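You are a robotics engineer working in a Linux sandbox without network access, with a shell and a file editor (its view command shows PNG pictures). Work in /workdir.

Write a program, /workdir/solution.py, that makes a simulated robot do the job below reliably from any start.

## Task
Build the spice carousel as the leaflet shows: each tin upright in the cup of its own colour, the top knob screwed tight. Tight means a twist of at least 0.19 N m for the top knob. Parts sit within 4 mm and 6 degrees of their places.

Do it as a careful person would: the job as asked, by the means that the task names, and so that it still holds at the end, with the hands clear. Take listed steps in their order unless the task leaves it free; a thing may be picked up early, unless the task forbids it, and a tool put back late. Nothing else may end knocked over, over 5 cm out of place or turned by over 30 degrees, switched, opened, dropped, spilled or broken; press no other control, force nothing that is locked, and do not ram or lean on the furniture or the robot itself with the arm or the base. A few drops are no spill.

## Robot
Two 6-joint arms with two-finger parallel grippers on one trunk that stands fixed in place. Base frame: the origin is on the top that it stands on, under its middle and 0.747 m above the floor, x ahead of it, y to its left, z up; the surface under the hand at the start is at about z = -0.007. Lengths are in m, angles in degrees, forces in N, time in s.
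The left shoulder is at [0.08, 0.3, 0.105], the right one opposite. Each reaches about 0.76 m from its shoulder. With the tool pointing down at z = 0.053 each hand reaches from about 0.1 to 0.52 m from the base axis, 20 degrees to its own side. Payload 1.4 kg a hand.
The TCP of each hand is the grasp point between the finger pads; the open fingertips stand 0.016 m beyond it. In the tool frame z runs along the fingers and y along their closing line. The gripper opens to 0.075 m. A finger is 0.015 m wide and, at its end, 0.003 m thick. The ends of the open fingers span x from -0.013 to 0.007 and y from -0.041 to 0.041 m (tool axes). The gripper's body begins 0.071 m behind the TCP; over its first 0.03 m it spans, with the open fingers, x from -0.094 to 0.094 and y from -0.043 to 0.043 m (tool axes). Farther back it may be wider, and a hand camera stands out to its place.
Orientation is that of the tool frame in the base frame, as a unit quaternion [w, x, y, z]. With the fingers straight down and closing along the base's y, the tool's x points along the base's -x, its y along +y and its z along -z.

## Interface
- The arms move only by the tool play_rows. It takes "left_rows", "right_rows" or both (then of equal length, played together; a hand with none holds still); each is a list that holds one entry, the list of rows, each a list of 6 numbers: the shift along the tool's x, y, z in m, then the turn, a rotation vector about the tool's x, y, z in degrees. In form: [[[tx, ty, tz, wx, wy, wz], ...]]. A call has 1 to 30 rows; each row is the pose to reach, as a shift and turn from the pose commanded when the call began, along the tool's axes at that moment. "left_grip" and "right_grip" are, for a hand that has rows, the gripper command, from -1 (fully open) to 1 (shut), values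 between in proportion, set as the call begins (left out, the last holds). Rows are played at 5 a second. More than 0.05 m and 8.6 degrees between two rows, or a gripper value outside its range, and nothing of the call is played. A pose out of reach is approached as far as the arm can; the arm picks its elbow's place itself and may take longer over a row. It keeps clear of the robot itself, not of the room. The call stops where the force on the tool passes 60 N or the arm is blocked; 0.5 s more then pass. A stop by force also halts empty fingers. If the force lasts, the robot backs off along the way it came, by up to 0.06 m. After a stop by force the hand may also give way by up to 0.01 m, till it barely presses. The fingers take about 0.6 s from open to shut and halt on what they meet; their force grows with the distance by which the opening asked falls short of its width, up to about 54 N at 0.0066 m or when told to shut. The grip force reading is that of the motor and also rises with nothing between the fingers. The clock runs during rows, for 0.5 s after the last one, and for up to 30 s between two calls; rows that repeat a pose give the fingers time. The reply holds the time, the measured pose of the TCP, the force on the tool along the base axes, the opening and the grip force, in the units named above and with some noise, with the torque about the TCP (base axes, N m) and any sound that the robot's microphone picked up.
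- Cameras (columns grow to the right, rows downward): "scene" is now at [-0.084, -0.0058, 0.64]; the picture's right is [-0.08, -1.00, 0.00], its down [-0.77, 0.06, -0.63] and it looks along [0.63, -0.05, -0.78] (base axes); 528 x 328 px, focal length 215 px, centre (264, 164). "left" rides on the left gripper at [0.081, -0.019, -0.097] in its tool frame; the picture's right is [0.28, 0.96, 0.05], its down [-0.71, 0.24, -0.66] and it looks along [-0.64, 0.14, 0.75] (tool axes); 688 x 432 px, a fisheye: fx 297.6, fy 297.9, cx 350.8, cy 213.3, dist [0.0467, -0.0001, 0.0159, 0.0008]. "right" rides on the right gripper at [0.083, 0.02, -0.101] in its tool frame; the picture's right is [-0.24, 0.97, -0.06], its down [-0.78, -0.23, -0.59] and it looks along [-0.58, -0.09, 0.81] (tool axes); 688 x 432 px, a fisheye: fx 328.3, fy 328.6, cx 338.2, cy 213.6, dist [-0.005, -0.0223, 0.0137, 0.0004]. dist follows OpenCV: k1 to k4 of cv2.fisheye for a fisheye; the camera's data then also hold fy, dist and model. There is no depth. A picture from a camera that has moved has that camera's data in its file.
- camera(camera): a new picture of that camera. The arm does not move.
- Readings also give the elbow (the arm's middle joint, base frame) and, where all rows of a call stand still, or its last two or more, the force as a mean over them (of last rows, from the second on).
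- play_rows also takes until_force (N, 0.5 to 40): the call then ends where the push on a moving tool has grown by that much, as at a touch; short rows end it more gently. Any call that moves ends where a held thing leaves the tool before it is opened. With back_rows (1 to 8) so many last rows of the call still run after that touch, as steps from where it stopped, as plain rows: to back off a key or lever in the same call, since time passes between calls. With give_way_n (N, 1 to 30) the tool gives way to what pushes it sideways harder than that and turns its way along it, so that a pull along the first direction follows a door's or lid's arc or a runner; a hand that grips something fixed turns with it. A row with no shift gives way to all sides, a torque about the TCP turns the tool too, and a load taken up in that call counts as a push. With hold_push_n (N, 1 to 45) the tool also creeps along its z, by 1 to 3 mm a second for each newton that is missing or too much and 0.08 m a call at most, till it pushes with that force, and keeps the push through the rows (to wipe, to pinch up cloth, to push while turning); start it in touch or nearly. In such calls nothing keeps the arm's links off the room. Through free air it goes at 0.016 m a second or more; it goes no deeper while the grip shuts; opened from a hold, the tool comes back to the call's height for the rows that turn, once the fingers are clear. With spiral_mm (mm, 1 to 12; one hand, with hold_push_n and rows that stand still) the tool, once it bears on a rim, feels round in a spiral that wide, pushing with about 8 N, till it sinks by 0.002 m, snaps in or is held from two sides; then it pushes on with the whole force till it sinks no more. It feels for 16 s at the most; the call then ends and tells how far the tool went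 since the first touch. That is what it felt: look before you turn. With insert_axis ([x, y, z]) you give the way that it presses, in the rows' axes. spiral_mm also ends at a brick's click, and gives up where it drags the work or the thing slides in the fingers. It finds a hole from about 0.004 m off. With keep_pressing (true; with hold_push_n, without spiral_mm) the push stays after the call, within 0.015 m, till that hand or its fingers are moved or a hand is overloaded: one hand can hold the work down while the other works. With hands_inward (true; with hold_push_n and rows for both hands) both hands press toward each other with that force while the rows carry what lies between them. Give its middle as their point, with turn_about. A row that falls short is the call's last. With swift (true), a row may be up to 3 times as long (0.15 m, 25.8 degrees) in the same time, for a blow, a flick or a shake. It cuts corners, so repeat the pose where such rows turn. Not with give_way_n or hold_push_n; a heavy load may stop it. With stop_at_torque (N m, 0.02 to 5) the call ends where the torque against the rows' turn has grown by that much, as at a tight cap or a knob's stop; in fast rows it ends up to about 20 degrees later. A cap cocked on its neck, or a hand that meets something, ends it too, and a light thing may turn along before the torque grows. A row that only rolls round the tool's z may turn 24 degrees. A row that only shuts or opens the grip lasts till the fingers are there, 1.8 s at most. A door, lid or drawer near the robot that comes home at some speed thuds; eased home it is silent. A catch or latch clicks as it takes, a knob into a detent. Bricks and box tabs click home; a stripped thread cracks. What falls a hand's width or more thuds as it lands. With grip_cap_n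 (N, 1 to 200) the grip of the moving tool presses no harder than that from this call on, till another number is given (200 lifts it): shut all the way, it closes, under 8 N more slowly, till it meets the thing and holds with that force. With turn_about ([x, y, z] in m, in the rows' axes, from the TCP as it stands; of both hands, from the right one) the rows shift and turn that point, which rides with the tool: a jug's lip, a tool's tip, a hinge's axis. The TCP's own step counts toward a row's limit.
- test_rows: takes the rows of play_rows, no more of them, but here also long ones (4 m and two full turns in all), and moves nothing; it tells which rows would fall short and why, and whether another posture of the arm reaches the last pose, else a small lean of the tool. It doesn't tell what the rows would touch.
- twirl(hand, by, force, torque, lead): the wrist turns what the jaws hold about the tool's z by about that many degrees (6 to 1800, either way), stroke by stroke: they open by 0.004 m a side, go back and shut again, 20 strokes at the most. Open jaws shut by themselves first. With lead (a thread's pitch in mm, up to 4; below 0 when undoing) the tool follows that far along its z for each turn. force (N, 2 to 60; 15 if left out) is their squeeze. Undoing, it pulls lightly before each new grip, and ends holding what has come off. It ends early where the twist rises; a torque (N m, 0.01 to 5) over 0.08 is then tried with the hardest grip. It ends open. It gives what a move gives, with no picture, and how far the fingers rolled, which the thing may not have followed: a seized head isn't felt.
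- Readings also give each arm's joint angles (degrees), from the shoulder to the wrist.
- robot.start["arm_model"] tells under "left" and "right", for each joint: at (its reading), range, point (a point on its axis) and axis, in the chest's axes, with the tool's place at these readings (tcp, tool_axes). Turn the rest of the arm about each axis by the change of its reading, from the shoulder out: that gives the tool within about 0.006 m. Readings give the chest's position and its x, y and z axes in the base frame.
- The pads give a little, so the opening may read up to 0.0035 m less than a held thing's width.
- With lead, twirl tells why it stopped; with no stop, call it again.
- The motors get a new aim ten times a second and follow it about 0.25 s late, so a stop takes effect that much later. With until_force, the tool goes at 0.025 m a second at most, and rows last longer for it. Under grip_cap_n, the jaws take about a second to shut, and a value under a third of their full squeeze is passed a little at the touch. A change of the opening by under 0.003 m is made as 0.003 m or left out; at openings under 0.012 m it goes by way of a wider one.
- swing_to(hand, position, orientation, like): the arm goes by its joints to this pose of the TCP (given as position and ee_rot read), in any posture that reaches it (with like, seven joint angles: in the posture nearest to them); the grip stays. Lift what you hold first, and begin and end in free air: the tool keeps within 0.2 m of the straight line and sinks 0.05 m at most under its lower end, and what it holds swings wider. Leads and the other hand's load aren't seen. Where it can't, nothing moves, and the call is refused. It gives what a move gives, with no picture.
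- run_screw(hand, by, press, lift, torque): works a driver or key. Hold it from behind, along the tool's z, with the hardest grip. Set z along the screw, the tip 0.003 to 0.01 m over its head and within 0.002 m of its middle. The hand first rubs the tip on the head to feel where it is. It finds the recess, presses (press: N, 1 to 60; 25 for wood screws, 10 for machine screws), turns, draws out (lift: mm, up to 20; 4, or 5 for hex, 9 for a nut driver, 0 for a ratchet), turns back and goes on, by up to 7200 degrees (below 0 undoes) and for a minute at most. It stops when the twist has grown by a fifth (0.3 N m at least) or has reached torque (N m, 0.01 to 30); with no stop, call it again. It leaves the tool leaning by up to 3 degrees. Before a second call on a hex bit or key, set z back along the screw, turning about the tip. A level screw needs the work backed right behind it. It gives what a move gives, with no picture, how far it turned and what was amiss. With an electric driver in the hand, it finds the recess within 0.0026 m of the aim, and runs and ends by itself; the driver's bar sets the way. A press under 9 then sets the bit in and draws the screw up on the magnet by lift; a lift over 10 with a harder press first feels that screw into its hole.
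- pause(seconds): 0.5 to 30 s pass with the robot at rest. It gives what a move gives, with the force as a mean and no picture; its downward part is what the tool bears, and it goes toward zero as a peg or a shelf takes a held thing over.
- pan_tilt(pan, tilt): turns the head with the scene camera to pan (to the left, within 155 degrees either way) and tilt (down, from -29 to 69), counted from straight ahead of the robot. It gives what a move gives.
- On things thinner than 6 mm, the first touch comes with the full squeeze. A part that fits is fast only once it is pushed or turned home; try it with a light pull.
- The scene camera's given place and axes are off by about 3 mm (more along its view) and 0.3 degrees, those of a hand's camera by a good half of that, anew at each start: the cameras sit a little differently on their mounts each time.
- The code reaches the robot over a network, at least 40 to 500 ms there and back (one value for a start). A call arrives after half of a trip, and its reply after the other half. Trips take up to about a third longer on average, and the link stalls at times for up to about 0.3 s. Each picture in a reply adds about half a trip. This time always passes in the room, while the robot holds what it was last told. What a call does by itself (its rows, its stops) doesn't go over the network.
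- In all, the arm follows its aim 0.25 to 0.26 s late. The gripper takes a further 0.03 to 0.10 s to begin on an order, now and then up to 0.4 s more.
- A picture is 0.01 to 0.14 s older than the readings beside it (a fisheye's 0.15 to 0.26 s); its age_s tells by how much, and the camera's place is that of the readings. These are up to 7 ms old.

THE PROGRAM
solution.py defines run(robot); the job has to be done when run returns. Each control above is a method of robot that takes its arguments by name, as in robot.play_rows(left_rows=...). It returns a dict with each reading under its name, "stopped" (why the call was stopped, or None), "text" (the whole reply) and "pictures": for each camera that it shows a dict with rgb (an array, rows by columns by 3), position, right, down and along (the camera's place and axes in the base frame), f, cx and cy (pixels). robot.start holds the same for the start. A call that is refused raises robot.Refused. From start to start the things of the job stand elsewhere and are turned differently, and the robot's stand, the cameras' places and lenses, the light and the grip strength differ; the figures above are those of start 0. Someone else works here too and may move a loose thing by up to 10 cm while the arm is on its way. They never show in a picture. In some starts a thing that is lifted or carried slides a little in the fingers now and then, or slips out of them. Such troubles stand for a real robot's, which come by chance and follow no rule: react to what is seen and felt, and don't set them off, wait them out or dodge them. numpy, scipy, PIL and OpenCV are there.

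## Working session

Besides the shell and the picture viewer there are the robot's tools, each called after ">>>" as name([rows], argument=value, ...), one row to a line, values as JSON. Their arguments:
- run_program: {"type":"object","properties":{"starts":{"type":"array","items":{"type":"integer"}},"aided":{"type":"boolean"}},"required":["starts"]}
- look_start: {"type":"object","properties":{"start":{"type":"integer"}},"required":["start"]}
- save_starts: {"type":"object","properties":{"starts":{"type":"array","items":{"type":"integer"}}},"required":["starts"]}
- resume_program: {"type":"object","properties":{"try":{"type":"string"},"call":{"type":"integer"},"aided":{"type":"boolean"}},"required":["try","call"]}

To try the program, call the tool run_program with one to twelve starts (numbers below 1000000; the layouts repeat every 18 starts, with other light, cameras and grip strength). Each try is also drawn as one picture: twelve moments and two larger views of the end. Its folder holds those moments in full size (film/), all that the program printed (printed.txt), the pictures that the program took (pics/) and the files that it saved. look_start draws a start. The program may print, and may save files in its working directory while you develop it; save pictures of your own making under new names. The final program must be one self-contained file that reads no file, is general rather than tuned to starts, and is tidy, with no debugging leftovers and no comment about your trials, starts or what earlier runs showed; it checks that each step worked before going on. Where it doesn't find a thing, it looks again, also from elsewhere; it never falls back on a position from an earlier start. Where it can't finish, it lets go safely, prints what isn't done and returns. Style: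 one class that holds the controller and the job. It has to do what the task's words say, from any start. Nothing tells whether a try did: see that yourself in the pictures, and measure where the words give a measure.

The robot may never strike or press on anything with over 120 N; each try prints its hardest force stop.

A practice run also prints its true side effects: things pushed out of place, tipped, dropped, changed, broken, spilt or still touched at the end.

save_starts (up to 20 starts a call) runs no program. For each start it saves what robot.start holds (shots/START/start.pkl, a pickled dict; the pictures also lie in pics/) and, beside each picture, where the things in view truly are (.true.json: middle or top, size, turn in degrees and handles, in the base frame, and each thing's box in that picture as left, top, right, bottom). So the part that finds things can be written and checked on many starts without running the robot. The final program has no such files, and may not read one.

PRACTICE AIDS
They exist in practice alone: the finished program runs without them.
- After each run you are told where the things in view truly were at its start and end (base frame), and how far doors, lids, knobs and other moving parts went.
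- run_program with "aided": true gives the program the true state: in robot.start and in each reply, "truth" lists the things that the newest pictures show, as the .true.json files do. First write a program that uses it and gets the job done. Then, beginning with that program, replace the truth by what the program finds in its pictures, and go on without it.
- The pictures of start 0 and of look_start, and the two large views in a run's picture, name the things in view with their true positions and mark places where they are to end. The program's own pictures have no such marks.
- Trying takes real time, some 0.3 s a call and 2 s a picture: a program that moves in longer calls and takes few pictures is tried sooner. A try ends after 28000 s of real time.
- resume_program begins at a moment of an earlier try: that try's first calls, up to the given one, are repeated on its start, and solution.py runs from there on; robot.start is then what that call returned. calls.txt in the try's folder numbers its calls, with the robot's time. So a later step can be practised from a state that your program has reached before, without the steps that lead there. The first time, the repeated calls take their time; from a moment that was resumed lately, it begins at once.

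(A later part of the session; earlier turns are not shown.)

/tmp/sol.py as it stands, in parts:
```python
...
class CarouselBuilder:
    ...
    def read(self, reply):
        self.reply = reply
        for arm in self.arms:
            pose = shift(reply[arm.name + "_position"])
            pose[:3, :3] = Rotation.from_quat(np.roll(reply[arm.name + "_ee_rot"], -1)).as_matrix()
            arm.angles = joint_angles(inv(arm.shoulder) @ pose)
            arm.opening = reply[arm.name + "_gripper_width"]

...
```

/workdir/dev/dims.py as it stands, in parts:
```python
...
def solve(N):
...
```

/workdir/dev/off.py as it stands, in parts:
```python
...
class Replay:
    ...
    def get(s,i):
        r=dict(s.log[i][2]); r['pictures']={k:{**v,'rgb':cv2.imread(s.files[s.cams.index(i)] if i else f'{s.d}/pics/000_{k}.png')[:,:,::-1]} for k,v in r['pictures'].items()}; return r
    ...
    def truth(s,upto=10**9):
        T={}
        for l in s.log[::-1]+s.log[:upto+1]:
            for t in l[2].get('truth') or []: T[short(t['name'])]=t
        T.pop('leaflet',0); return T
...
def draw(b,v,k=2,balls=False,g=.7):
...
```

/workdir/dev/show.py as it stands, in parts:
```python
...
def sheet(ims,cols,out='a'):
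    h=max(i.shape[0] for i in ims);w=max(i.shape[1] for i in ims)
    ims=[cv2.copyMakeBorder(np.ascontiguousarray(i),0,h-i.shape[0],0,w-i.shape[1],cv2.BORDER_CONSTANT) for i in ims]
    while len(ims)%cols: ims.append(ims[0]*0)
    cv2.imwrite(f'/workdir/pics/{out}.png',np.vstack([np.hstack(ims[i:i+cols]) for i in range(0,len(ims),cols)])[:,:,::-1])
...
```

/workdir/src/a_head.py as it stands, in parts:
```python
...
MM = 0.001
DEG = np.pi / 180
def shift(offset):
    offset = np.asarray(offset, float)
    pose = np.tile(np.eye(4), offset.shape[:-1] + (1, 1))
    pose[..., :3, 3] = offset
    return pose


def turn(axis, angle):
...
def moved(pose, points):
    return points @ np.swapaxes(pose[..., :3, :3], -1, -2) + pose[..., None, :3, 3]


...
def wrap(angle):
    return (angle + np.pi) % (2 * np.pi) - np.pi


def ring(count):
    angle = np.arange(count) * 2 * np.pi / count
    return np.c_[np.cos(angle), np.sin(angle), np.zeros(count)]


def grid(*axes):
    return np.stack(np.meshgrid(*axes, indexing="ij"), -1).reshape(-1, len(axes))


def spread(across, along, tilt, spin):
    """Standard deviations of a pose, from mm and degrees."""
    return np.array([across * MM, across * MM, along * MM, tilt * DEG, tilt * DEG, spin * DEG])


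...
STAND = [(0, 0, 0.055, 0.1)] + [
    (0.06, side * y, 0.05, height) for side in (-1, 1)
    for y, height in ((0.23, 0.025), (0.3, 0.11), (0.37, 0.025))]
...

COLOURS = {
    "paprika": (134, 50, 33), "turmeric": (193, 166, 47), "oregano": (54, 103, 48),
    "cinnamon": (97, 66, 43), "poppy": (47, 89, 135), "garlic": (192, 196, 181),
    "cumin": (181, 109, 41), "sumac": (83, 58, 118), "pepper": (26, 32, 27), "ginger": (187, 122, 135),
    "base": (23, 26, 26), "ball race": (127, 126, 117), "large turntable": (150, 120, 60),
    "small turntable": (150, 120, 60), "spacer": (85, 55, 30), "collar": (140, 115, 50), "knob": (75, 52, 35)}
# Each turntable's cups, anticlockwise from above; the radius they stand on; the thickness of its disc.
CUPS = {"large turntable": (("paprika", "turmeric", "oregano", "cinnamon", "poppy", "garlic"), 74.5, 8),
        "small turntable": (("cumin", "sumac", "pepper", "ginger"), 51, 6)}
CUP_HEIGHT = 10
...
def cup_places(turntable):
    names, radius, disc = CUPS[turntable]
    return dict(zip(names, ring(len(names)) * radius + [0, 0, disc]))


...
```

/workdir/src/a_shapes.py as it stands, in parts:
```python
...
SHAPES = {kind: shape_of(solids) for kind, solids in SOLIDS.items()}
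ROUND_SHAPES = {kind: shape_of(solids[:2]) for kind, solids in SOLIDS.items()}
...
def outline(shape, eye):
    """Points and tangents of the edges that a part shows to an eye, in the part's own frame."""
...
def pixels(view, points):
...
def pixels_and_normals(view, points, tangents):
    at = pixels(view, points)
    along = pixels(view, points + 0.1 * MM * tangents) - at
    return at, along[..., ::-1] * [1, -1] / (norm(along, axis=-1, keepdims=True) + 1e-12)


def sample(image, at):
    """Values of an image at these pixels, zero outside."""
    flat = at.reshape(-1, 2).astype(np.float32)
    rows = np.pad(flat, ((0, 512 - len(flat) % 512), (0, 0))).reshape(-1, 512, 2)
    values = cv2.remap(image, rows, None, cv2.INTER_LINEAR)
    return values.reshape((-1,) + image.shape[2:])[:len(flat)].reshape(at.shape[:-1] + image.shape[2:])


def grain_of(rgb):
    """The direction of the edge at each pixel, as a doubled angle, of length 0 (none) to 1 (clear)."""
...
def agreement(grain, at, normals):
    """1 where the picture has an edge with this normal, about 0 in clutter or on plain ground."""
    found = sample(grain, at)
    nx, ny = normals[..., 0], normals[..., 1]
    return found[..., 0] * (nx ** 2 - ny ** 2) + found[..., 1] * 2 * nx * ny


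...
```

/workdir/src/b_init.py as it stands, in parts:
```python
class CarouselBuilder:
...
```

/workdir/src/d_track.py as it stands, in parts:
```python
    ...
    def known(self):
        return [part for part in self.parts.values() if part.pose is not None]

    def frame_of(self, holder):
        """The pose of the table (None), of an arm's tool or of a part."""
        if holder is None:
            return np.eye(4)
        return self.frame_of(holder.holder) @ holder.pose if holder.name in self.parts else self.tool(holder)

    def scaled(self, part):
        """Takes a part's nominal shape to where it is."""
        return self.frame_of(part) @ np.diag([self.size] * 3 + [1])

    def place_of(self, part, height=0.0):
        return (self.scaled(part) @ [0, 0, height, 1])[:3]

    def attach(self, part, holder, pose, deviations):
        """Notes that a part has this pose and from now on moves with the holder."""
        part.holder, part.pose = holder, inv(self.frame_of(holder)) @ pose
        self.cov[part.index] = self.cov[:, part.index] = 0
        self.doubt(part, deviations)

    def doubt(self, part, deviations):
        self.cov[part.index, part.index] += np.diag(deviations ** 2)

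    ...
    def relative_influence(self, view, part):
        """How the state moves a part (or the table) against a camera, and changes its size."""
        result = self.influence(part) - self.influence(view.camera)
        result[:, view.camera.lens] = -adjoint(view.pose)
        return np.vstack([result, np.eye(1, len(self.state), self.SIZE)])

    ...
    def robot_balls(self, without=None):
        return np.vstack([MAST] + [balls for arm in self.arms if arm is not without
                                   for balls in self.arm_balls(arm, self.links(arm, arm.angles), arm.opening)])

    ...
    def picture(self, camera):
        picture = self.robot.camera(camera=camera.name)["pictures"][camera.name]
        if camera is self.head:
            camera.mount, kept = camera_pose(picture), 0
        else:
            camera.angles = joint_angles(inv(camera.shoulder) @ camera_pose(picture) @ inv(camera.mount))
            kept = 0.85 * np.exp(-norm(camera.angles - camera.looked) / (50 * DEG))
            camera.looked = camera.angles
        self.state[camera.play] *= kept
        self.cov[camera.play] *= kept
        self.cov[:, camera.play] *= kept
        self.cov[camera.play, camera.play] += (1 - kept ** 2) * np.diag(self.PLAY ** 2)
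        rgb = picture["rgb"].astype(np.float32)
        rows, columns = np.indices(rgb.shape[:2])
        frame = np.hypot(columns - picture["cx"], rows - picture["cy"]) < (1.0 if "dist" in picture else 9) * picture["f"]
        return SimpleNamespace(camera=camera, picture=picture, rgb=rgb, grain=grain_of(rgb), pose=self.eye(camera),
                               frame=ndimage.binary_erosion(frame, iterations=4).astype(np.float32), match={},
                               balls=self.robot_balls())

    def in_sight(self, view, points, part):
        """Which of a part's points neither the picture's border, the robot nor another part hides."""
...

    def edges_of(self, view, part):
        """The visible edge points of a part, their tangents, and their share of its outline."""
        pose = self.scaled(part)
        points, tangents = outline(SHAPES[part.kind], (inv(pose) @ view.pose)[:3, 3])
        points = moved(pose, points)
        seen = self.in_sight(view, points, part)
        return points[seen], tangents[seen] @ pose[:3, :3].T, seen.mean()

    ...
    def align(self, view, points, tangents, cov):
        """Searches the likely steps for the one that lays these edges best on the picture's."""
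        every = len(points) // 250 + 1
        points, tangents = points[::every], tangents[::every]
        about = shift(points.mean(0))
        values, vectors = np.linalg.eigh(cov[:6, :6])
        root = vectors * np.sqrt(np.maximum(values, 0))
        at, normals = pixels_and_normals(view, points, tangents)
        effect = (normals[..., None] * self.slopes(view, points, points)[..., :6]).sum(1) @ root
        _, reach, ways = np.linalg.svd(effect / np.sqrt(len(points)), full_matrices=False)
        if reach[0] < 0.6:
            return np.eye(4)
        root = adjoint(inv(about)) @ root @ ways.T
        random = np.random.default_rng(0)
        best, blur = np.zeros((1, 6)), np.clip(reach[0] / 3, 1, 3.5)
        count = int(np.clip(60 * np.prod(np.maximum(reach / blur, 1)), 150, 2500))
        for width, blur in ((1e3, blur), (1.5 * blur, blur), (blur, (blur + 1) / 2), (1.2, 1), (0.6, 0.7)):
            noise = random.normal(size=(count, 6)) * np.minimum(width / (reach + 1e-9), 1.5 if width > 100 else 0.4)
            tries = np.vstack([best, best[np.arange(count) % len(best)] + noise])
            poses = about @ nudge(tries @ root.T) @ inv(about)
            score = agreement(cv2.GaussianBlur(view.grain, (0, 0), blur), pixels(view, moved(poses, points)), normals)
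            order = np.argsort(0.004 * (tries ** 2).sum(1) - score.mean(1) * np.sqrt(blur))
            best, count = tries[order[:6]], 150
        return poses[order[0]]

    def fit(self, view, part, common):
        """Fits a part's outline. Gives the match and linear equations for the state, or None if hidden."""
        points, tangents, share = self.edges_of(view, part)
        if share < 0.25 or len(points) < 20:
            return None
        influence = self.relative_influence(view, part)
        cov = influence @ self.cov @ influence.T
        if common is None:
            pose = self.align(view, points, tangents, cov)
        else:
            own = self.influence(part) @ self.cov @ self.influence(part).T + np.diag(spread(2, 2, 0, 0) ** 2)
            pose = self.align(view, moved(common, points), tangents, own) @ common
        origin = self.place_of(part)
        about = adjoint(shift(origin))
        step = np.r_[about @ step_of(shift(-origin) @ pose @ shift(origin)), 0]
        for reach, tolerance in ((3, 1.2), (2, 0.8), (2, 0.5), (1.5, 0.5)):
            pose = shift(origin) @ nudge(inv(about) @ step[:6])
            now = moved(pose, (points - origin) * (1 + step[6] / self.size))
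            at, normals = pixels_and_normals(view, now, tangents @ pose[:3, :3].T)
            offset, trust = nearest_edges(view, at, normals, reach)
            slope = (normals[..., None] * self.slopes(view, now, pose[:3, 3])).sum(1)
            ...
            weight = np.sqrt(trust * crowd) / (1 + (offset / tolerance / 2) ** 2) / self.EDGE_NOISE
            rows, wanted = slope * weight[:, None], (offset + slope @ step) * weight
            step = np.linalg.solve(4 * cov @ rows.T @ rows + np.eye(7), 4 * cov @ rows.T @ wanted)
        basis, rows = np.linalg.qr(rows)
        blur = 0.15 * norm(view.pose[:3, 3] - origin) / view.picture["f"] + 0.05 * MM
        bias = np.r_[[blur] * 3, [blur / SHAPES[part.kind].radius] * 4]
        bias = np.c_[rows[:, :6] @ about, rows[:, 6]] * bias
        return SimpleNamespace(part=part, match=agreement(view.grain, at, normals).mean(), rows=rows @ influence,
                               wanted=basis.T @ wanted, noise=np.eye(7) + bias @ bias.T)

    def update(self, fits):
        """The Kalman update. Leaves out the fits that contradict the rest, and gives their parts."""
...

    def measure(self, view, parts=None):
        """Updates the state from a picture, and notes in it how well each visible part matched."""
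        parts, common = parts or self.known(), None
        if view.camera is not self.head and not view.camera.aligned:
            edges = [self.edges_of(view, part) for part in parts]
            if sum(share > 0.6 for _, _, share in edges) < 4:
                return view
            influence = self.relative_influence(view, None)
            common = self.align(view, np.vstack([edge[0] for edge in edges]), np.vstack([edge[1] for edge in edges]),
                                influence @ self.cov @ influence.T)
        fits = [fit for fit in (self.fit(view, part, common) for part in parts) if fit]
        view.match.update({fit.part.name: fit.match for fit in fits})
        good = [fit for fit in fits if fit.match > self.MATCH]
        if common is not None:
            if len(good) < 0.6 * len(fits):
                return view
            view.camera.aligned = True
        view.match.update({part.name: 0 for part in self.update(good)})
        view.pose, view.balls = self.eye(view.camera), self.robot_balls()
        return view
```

View /workdir/pics/a.png

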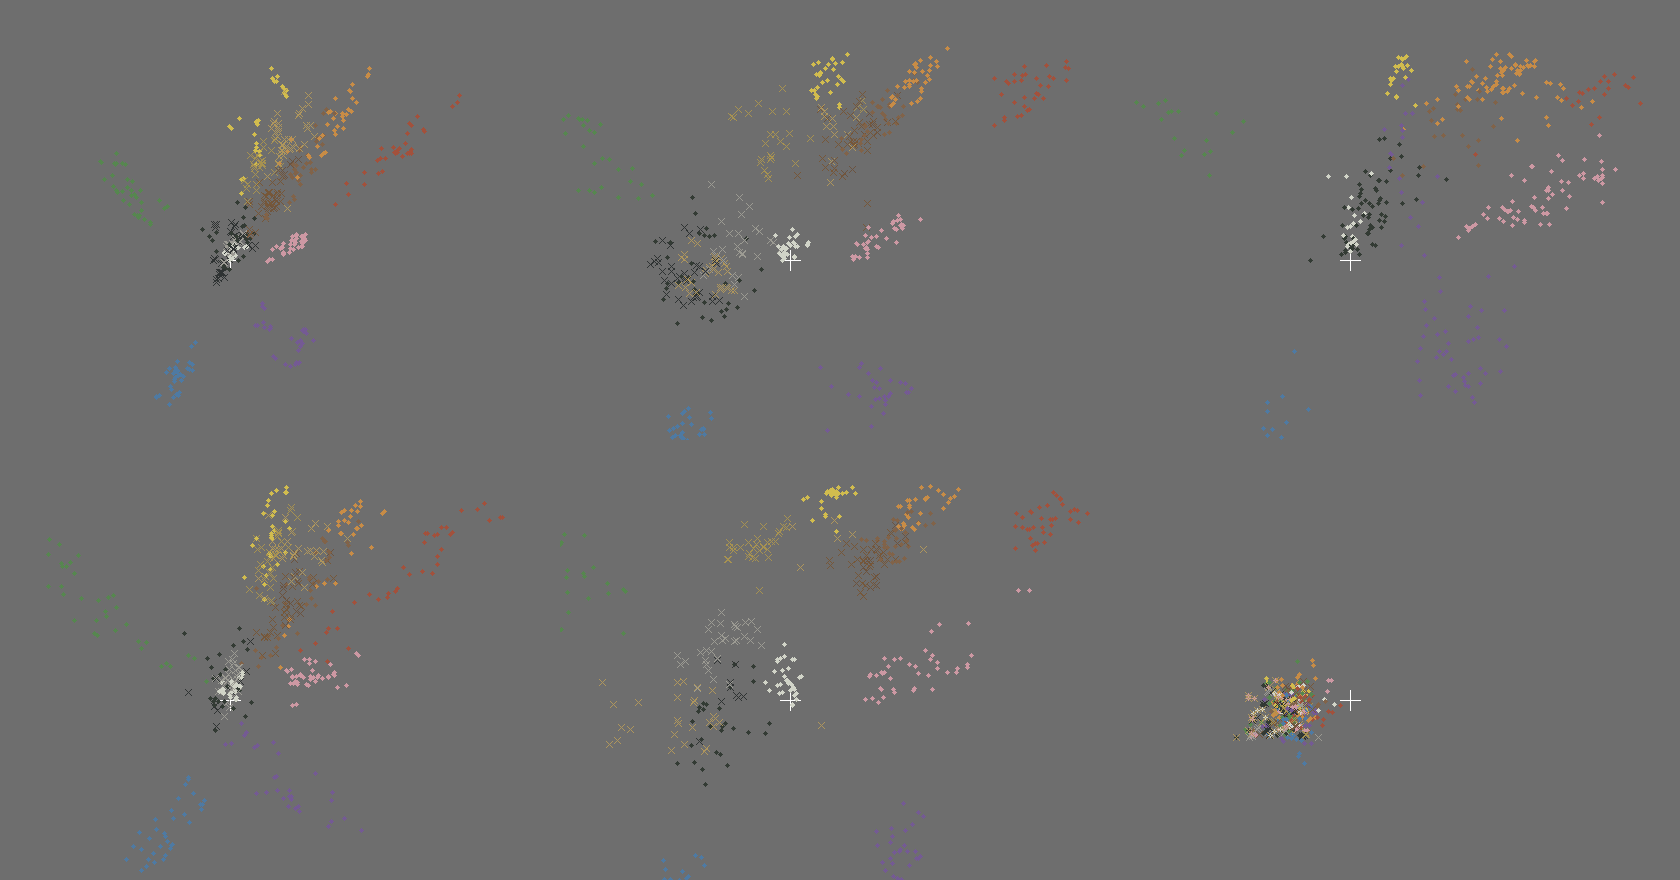

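```bash
cd /workdir/src && python - <<'E'
import numpy as np
M={'paprika':[.375,.269,.11],'turmeric':[.062,.345,.466],'oregano':[-.221,.169,-.013],'cinnamon':[.157,.226,-.07],'poppy':[-.119,-.287,.16],'garlic':[.003,.017,.797],'cumin':[.234,.351,.376],'sumac':[.141,-.19,.087],'pepper':[0,.04,-.796],'ginger':[.16,.05,.58],'base':[-.003,.029,-.8],'ball race':[.005,.037,.461],'large turntable':[.11,.3,.1],'small turntable':[.11,.3,.1],'spacer':[.1,.17,-.115],'collar':[.065,.238,.276],'knob':[.118,.2,-.33]}
out={}
for n,(a,b,l) in M.items():
    c=np.linalg.solve([[1,-1,0],[1/1.732,1/1.732,-2/1.732],[1,1,1]],[a,b,1])*3*96*np.exp(l)-6;out[n]=tuple(int(round(x)) for x in c)
import textwrap
txt=textwrap.fill(' '.join(f'"{n}":~{c},'.replace(' ','~') for n,c in out.items()),116,initial_indent='    ',subsequent_indent='    ').replace('~',' ')[:-1]
s=open('a_head.py').read()
i=s.index('COLOURS = {');j=s.index("# Each turntable's cups")
s=s[:i]+'# Colours of the parts, in a picture where the table has the brightness GROUND.\nGROUND = 90\nCOLOURS = {\n'+txt+'}\n'+s[j:]
s+='''STACK = ("ball race", "large turntable", "spacer", "small turntable", "collar", "knob")
STACK_FOOT = 18 * MM
ORDER = [step for name in STACK for step in (name, *CUPS.get(name, [()])[0])]
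# How each kind is held: height of the pads and width there (mm), squeeze (N), pitches to place it with (degrees).
GRIPS = {
    "ball race": (12.5, 48, 25, (44, 38, 32)), "large turntable": (25, 28, 50, (46, 40, 34)),
    "spacer": (46, 30, 30, (46, 52, 42)), "small turntable": (42, 28, 50, (42, 48, 37)),
    "collar": (12.5, 24, 25, (34, 40, 29)), "knob": (25, 35, 30, (38, 44, 33)),
    "tin": (43, 43.4, 25, (12, 0, 22, 30, 38, 46))}
'''
open('a_head.py','w').write(s)

s=open('a_shapes.py').read()
s+='''

def tint(rgb, ground):
    """Two coordinates of hue and saturation, and the brightness against the table's."""
    rgb = np.asarray(rgb) + 6.0
    red, green, blue = np.moveaxis(rgb / rgb.sum(-1, keepdims=True), -1, 0)
    return np.stack([red - green, (red + green - 2 * blue) / 3 ** 0.5, np.log(rgb.mean(-1) / (ground + 6))], -1)


def colour_misfit(view, rgb, name):
    """How many standard deviations these colours lie from the colour of a part."""
    wanted = tint(COLOURS[name], GROUND)
    error = (tint(rgb, view.ground.mean()) - wanted) @ turn(2, np.arctan2(wanted[1], wanted[0]))[:3, :3]
    return norm(error / (norm(wanted[:2]) * np.array([0.28, 0.07, 0]) + [0.04, 0.035, 0.25]), axis=-1)
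'''
open('a_shapes.py','w').write(s)

s=open('d_track.py').read()
s=s.replace('''        return SimpleNamespace(camera=camera, picture=picture, rgb=rgb, grain=grain_of(rgb), pose=self.eye(camera),
                               frame=ndimage.binary_erosion(frame, iterations=4).astype(np.float32), match={},
                               balls=self.robot_balls())
''','''        view = SimpleNamespace(camera=camera, picture=picture, rgb=rgb, grain=grain_of(rgb), pose=self.eye(camera),
                               frame=ndimage.binary_erosion(frame, iterations=4).astype(np.float32), match={},
                               missing=[], balls=self.robot_balls())
        table = grid(np.arange(0.1, 0.52, 0.015), np.arange(-0.34, 0.54, 0.015), [0])
        table = pixels(view, table[self.in_sight(view, table, None)])
        view.ground = np.median(sample(rgb, table) if len(table) > 30 else rgb[frame] / 2, axis=0)
        return view
''')
s=s.replace('''    def edges_of(self, view, part):
        """The visible edge points of a part, their tangents, and their share of its outline."""
        pose = self.scaled(part)
        points, tangents = outline(SHAPES[part.kind], (inv(pose) @ view.pose)[:3, 3])
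        points = moved(pose, points)
        seen = self.in_sight(view, points, part)
''','''    def edges_of(self, view, part, change=np.eye(4)):
        """The edge points of a part that show after a change of its pose, their tangents, and their share."""
        pose = self.scaled(part)
        points, tangents = outline(SHAPES[part.kind], (inv(change @ pose) @ view.pose)[:3, 3])
        points = moved(pose, points)
        seen = self.in_sight(view, points, part) & (sample(view.frame, pixels(view, moved(change, points))) > 0.5)
''')
s=s.replace('''            score = agreement(cv2.GaussianBlur(view.grain, (0, 0), blur), pixels(view, moved(poses, points)), normals)
''','''            score = agreement(cv2.GaussianBlur(view.grain, (0, 0), blur), *pixels_and_normals(
                view, moved(poses, points), tangents @ poses[:, :3, :3].transpose(0, 2, 1)))
''')
s=s.replace("every = len(points) // 250 + 1","every = len(points) // 160 + 1")
i=s.index("        if share < 0.25 or");j=s.index("        origin = self.place_of(part)")
s=s[:i]+'''        if share < 0.15 or len(points) < 24:
            return None
        influence = self.relative_influence(view, part)
        cov = influence @ self.cov @ influence.T
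        if common is None:
            pose = self.align(view, points, tangents, cov)
        else:
            pose = self.align(view, moved(common, points), tangents, np.diag(spread(2, 1, 0, 0) ** 2)) @ common
        points, tangents, share = self.edges_of(view, part, pose)
        if len(points) < 20:
            return None
'''+s[j:]
s=s.replace("wanted=basis.T @ wanted, noise","wanted=basis.T @ wanted, share=share, noise")
i=s.index("    def measure(")
s=s[:i]+'''    def measure(self, view, parts, together=False):
        """Updates the state from these parts in a picture, and notes in the view how well they matched.

        With together, they are first searched for as one rigid group. Tells whether most were seen.
        """
        common = None
        if together:
            points, tangents, _ = zip(*[self.edges_of(view, part) for part in parts])
            if sum(map(len, points)) < 60:
                return False
            influence = self.relative_influence(view, parts[0])
            common = self.align(view, np.vstack(points), np.vstack(tangents), influence @ self.cov @ influence.T)
        fits = [fit for fit in (self.fit(view, part, common) for part in parts) if fit]
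        good = [fit for fit in fits if fit.match > self.MATCH]
        most = len(good) > 0.6 * len(fits)
        if most or not together:
            view.match.update({fit.part.name: fit.match for fit in fits})
            view.match.update({part.name: 0 for part in self.update(good)})
            view.missing = [fit.part for fit in fits if fit.share > 0.5 and not self.seen(view, fit.part)]
            view.pose, view.balls = self.eye(view.camera), self.robot_balls()
        return most

    def seen(self, view, part):
        return view.match.get(part.name, 0) > self.MATCH
'''
open('d_track.py','w').write(s)
E
cat > e_find.py <<'E'

    # ------------------------------------------------------------ finding the parts

    def off_table(self, view):
        """1 where a picture does not have the table's colour."""
        change = tint(cv2.GaussianBlur(view.rgb, (0, 0), 0.8), GROUND) - tint(view.ground, GROUND)
        return ((norm(change[..., :2], axis=-1) > 0.075) | (abs(change[..., 2]) > 0.6)).astype(np.float32)

    def unexplained(self, view):
        """1 where a picture shows neither the robot nor a known part."""
        mask = view.frame.copy()
        dome = np.vstack([ring(12), ring(12)[:, [0, 2, 1]], ring(12)[:, [2, 0, 1]]])
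        bodies = [ball[:3] + dome * ball[3] for ball in view.balls]
        bodies += [np.vstack([ring(20) * radius + [x, y, z] for z in (foot, top)])
                   for x, y, radius, foot, top in self.obstacles()]
        for points in bodies:
            if moved(inv(view.pose), points)[:, 2].min() > 0.02:
                cv2.fillConvexPoly(mask, cv2.convexHull(pixels(view, points).round().astype(np.int32)), 0)
        return mask

    def map_table(self, view):
        """Notes where the table is, and where the leaflet or the table's far edge begins."""
        xs, ys = self.MAP
        at = pixels(view, grid(xs, ys, [0])).reshape(len(xs), len(ys), 2)
        self.votes += sample(self.unexplained(view) * (1 - 2 * self.off_table(view)), at)
        beyond = ndimage.minimum_filter(ndimage.median_filter(self.votes, 5) <= 0, (9, 29), mode="nearest")
        self.table = ~ndimage.maximum_filter(beyond, (9, 29))
        middle = np.searchsorted(xs, 0.35)
        self.front = np.where(self.table[middle], xs[middle + self.table[middle:].argmin(0)], 9)

    def on_table(self, points, margin=0):
        cells = [np.interp(points[:, k], axis, np.arange(len(axis))).round().astype(int)
                 for k, axis in enumerate(self.MAP)]
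        return ndimage.minimum_filter(self.table, 2 * margin + 1)[cells[0], cells[1]]

    def sightings(self, view, kind, free, size):
        """The places where a picture's edges look most like this kind of part standing on the table."""
        shape, eye = ROUND_SHAPES[kind], view.pose[:3, 3]
        top = shape.core[shape.core[:, 2].argmax(), 4]
        face = (ring(12) * 0.68 * shape.radius + [0, 0, top]) * size
        step = 0.003 if shape.radius < 0.05 else 0.004
        places = grid(*[np.arange(axis[0], axis[-1], step) for axis in self.MAP], [0])
        places = places[self.on_table(places)]
        unlike = free * (self.off_table(view) - 0.5)
        places = places[sample(unlike, pixels(view, places[:, None] + face[::2])).sum(1) > 0.9]
        grain = cv2.GaussianBlur(view.grain, (0, 0), 0.5 if view.camera is self.head else 1.5)
        points, tangents = outline(shape, np.array([0.4, 0, 0.5]))
        every = len(points) // 60 + 1 | 1
        poses = shift(places) @ turn(2, np.arctan2(*(eye - places)[:, 1::-1].T))
        at, normals = pixels_and_normals(view, moved(poses, points[::every] * size),
                                         tangents[::every] @ poses[:, :3, :3].transpose(0, 2, 1))
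        shown = sample(free, at)
        match = (agreement(grain, at, normals) * shown).mean(1) / (0.7 * shown.mean(1) + 0.3)
        found = []
        while len(found) < 16 and len(match) and match.max() > 0.25:
            best = match.argmax()
            at = pixels(view, places[best] + face)
            found.append(SimpleNamespace(
                kind=kind, pose=poses[best], size=size, match=match[best],
                colour=np.median(sample(view.rgb, at)[sample(free, at) >= np.median(sample(free, at))], 0),
                spot=eye + (places[best] + [0, 0, 0.7 * top] - eye) * eye[2] / (eye[2] - 0.7 * top)))
            match[norm(places - places[best], axis=1) < 0.025] = 0
        return found

    def find(self, view):
        """Looks in a picture for the parts whose place is not known, the large ones first."""
        for kinds in (["base"], ["large turntable"], ["small turntable"], ["tin", "ball race", "spacer", "knob", "collar"]):
            wanted = [part for part in self.parts.values() if part.pose is None and part.kind in kinds]
            if not wanted:
                continue
            free = self.unexplained(view)
            sizes = (0.94, 0.98, 1.02, 1.06) if self.cov[self.SIZE, self.SIZE] > 0.03 ** 2 else [self.size]
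            things = []
            for sighting in sorted((sighting for kind in kinds if any(part.kind == kind for part in wanted)
                                    for size in sizes for sighting in self.sightings(view, kind, free, size)),
                                   key=lambda sighting: -sighting.match):
                sighting.worth = [sighting.match - 0.012 * colour_misfit(view, sighting.colour, part.name) ** 2
                                  * (part.name not in CUPS) - (part.kind != sighting.kind) for part in wanted]
                same = [thing for thing in things if norm(thing[0].spot - sighting.spot) < 0.03]
                same[0].append(sighting) if same else things.append([sighting])
            worth = np.array([np.max([sighting.worth for sighting in thing], 0) for thing in things])
            worth = np.maximum(worth.reshape(-1, len(wanted)) - self.FOUND, 0)
            for row, column in zip(*linear_sum_assignment(-worth)):
                if worth[row, column] > 0:
                    part, best = wanted[column], max(things[row], key=lambda sighting: sighting.worth[column])
                    self.state[self.SIZE] = best.size
                    self.attach(part, None, best.pose, spread(3, 0, 0, 20 * (part.name in CUPS)))
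            wanted = [part for part in wanted if part.pose is not None]
            self.measure(view, wanted)
            for part in wanted:
                if not self.seen(view, part) or part.name in CUPS and not self.name_cups(view, part):
                    part.pose = None

    def name_cups(self, view, turntable):
        """A turntable's outline repeats with each cup: settles its turn by the colours. Tells if that is sure."""
        places = cup_places(turntable.name)
        turns = turn(2, np.arange(len(places)) * 2 * np.pi / len(places))
        misfit = np.zeros(len(places))
        for k, (name, place) in enumerate(places.items()):
            tin = self.parts[name]
            height = SHAPES["tin"].height / MM if tin.holder is turntable else CUP_HEIGHT
            points = moved(self.scaled(turntable), (place + ring(12) * 15 + [0, 0, height + 1]) * MM)
            points = points[self.in_sight(view, points, None)]
            if len(points) > 5:
                colour = np.median(sample(view.rgb, pixels(view, points)), 0)
                misfit += np.roll([min(colour_misfit(view, colour, other), 9) for other in places], -k)
        best, second = np.argsort(misfit)[:2]
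        sure = misfit[second] - misfit[best] > 4
        if sure and best:
            self.attach(turntable, turntable.holder, self.frame_of(turntable) @ inv(turns[best]), spread(2, 0, 0, 2))
        return sure

    def load_of(self, holder):
        """The known parts that a hand or a part carries."""
        return [part for direct in self.known() if direct.holder is holder for part in [direct] + self.load_of(direct)]

    def refit(self, view, part, deviations):
        """Searches for a part and its load in a wider range. If they are not there, nothing changes."""
        cov = self.cov.copy()
        self.doubt(part, deviations)
        found = self.measure(view, [part] + self.load_of(part), together=True)
        if not found:
            self.cov = cov
        return found

    def glance(self):
        """Takes a scene picture, and follows what has been moved. Tells whether all is as it was."""
        view = self.picture(self.head)
        before = {part.name: self.place_of(part) for part in self.known()}
        standing = [part for part in self.known() if part.holder is None and not self.load_of(part)]
        self.measure(view, standing)
        for part in view.missing:
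            if not self.refit(view, part, spread(4, 0, 0, 5 * (part.name in CUPS))):
                part.pose = None
        if self.load_of(self.base):
            self.measure(view, [self.base] + self.load_of(self.base))
            if len(view.missing) > sum(self.seen(view, part) for part in [self.base] + self.load_of(self.base)):
                self.refit(view, self.base, spread(50, 0, 0, 0))
        if len(self.known()) < len(self.parts):
            self.map_table(view)
            self.find(view)
        return all(self.parts[name].pose is not None and norm(self.place_of(self.parts[name]) - place) < 0.006
                   for name, place in before.items())

    def look(self, arm):
        """Takes a picture with a hand's camera and measures all that it shows."""
        view = self.picture(arm)
        if arm.aligned:
            self.measure(view, self.known())
        elif sum(self.edges_of(view, part)[2] > 0.6 for part in self.known()) > 3:
            arm.aligned = self.measure(view, self.known(), together=True)
        return view
E
cat > f_plan.py <<'E'

    # ------------------------------------------------------------ planning

    def obstacles(self):
        """Upright cylinders (x, y, radius, foot, top) around the stand and the parts that are not held."""
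        solids = [(x, y, radius, 0, top) for x, y, radius, top in STAND]
        for part in self.load_of(None):
            pose = self.scaled(part)
            for x, y, radius, foot, top in SHAPES[part.kind].hull:
                ends = moved(pose, np.array([(x, y, foot), (x, y, top)]))
                lean = radius * norm(pose[:2, 2])
                solids.append((*ends.mean(0)[:2], np.hypot(radius * self.size, norm(ends[0, :2] - ends[1, :2]) / 2),
                               ends[:, 2].min() - lean, ends[:, 2].max() + lean))
        return np.array(solids)
E
sed -i 's/^    MATCH = .*/&\n    FOUND = 0.36  # edge agreement, less colour misfit, from which a lost part counts as found\n    MAP = np.arange(-0.14, 0.9, 0.01), np.arange(-0.85, 1.0, 0.01)  # cells that cover the reach of the arms/; s/^        self.base = .*/&\n        self.votes = np.zeros([len(axis) for axis in self.MAP])/' b_init.py
cd ../dev; cat > t6.py <<'E'
from off import *
ims=[]
for run in sorted(glob.glob('../runs/'+sys.argv[1]+'*')):
    R=Replay(run.split('/')[-1]);b=CarouselBuilder(R);T=R.truth(0);t=time.time();o=[]
    for k in (1,2,0):
        R.view(b,R.cams[k]);b.glance();o.append([n for n,p in b.parts.items() if p.pose is None])
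    e={p.name:round(1000*norm(b.place_of(p)[:2]-T[p.name]['centre'][:2])) for p in b.known() if p.name in T}
    y=[round(wrap(np.arctan2(*b.parts[n].pose[1::-1,0])-(T[n]['yaw']+a)*DEG)/DEG) for n,a in zip(CUPS,(30,45)) if b.parts[n].pose is not None]
    print(run[-2:],round(time.time()-t,1),round(b.size/(T['large turntable']['size'][0]/.208),3),o,{k:v for k,v in e.items() if v>14},max(e.values()),y)
    v=R.view(b,R.cams[1]);im=draw(b,v,1)
    for u in pixels(v,np.c_[b.front,b.MAP[1],0*b.front][b.front<2]): cv2.circle(im,tuple(u.astype(int).tolist()),1,(255,0,0))
    im[-104:,:185]=(b.table[::-1,::-1,None]*120+(b.votes>0)[::-1,::-1,None]*100);ims.append(cv2.resize(im,(440,273),interpolation=cv2.INTER_AREA))
sheet(ims,4)
E
python t6.py 014
```

```text
36 2.1 0.983 [['large turntable'], ['large turntable'], ['large turntable']] {} 8 [-1]
38 2.3 0.994 [['ball race', 'large turntable'], ['ball race', 'large turntable'], ['large turntable']] {} 5 [-1]
39 2.2 0.993 [['cinnamon', 'garlic', 'large turntable', 'small turntable'], ['cinnamon', 'garlic', 'large turntable', 'small turntable'], ['garlic', 'large turntable']] {} 4 [-1]
40 1.9 0.996 [['large turntable'], ['large turntable'], ['large turntable']] {} 7 [-1]
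41 2.1 0.998 [['turmeric'], ['turmeric'], ['turmeric']] {} 3 [0, 0]
42 1.8 1.001 [['large turntable'], ['large turntable'], ['large turntable']] {} 3 [-1]
43 2.0 1.011 [['large turntable'], ['large turntable'], ['large turntable']] {} 12 [0]
44 1.9 1.005 [['large turntable', 'collar'], ['large turntable'], ['large turntable']] {} 9 [-1]
45 2.1 1.022 [['cinnamon', 'ball race', 'large turntable', 'small turntable'], ['cinnamon', 'ball race', 'large turntable', 'small turntable'], ['ball race', 'large turntable', 'small turntable']] {'oregano': 17, 'cinnamon': 19, 'poppy': 16, 'garlic': 15, 'sumac': 15, 'collar': 18} 19 []
46 2.0 0.993 [['sumac'], ['sumac'], ['sumac']] {} 12 [0, -1]
47 1.8 0.989 [['large turntable'], ['large turntable'], ['large turntable']] {} 5 [-1]
48 1.9 1.001 [['large turntable'], ['large turntable'], ['large turntable']] {} 4 [-1]
```

View /workdir/pics/a.png

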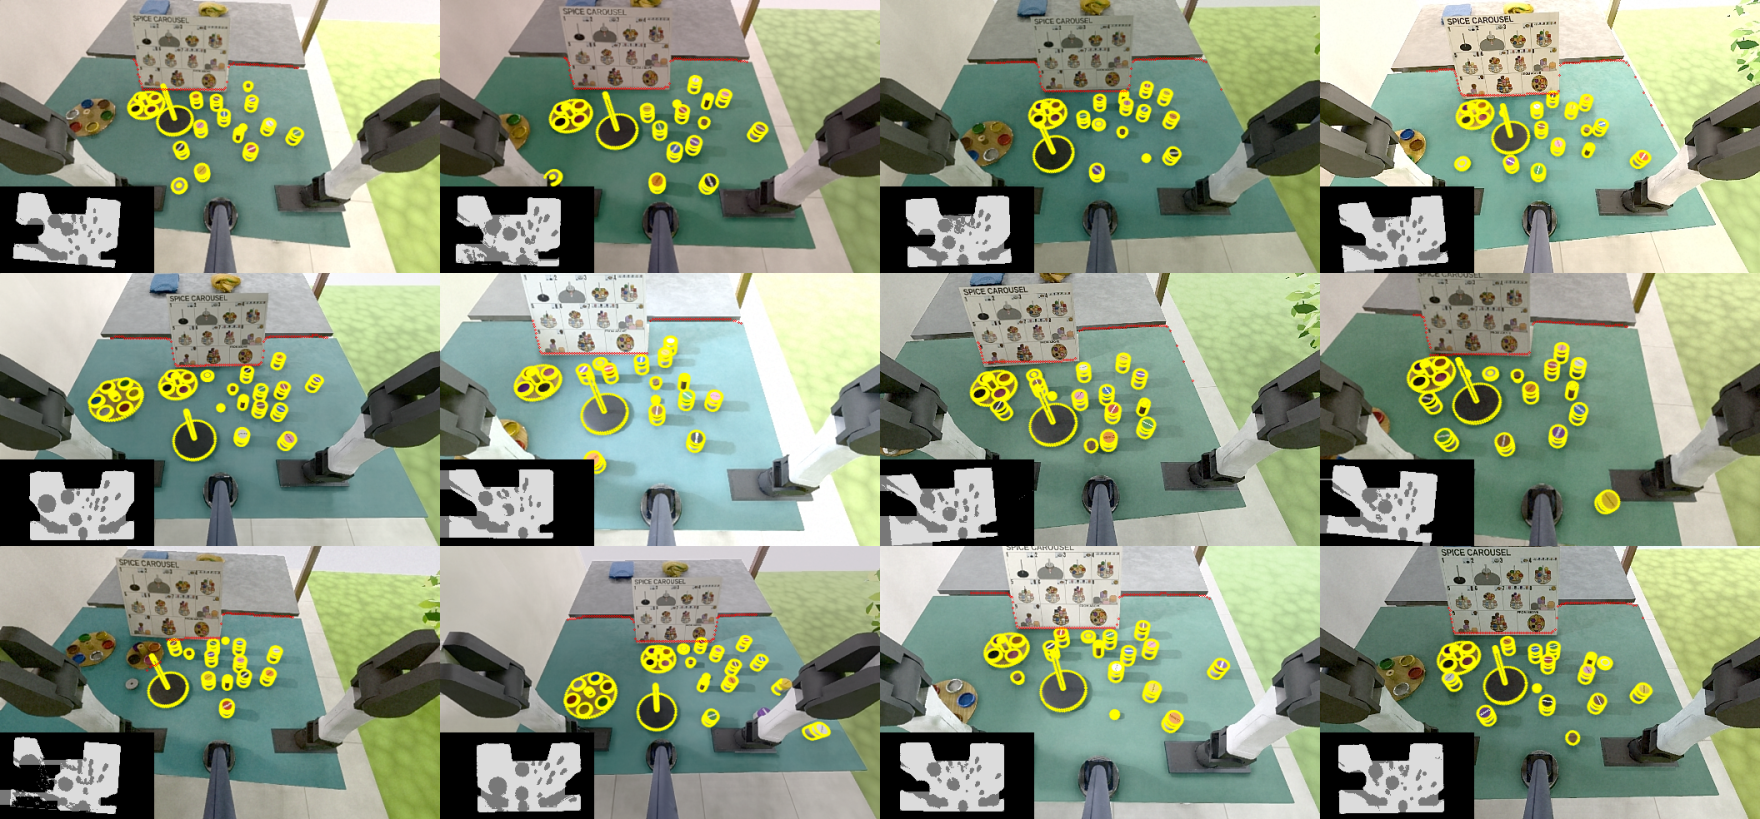

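```bash
cd /workdir && ls && ls src dev && wc -l src/*
```

```text
dev
lay.py
o.sh
o2.sh
pics
runs
shots
solution.py
src
start0
dev:
C.npy
base0.py
base1.py
col.py
col2.py
cols.pkl
dims.py
exp.py
kin0.py
off.py
pose0.py
pose1.py
pose2.py
poses.pkl
reach.py
show.py
t1.py
t2.py
t3.py
t4.py
t5.py
t6.py
truths.py
vis0.py

src:
a_head.py
a_shapes.py
b_init.py
c_motion.py
d_track.py
e_find.py
f_plan.py
x_collect.py
  197 src/a_head.py
  154 src/a_shapes.py
   42 src/b_init.py
  129 src/c_motion.py
  234 src/d_track.py
  152 src/e_find.py
   14 src/f_plan.py
   31 src/x_collect.py
  953 total
```

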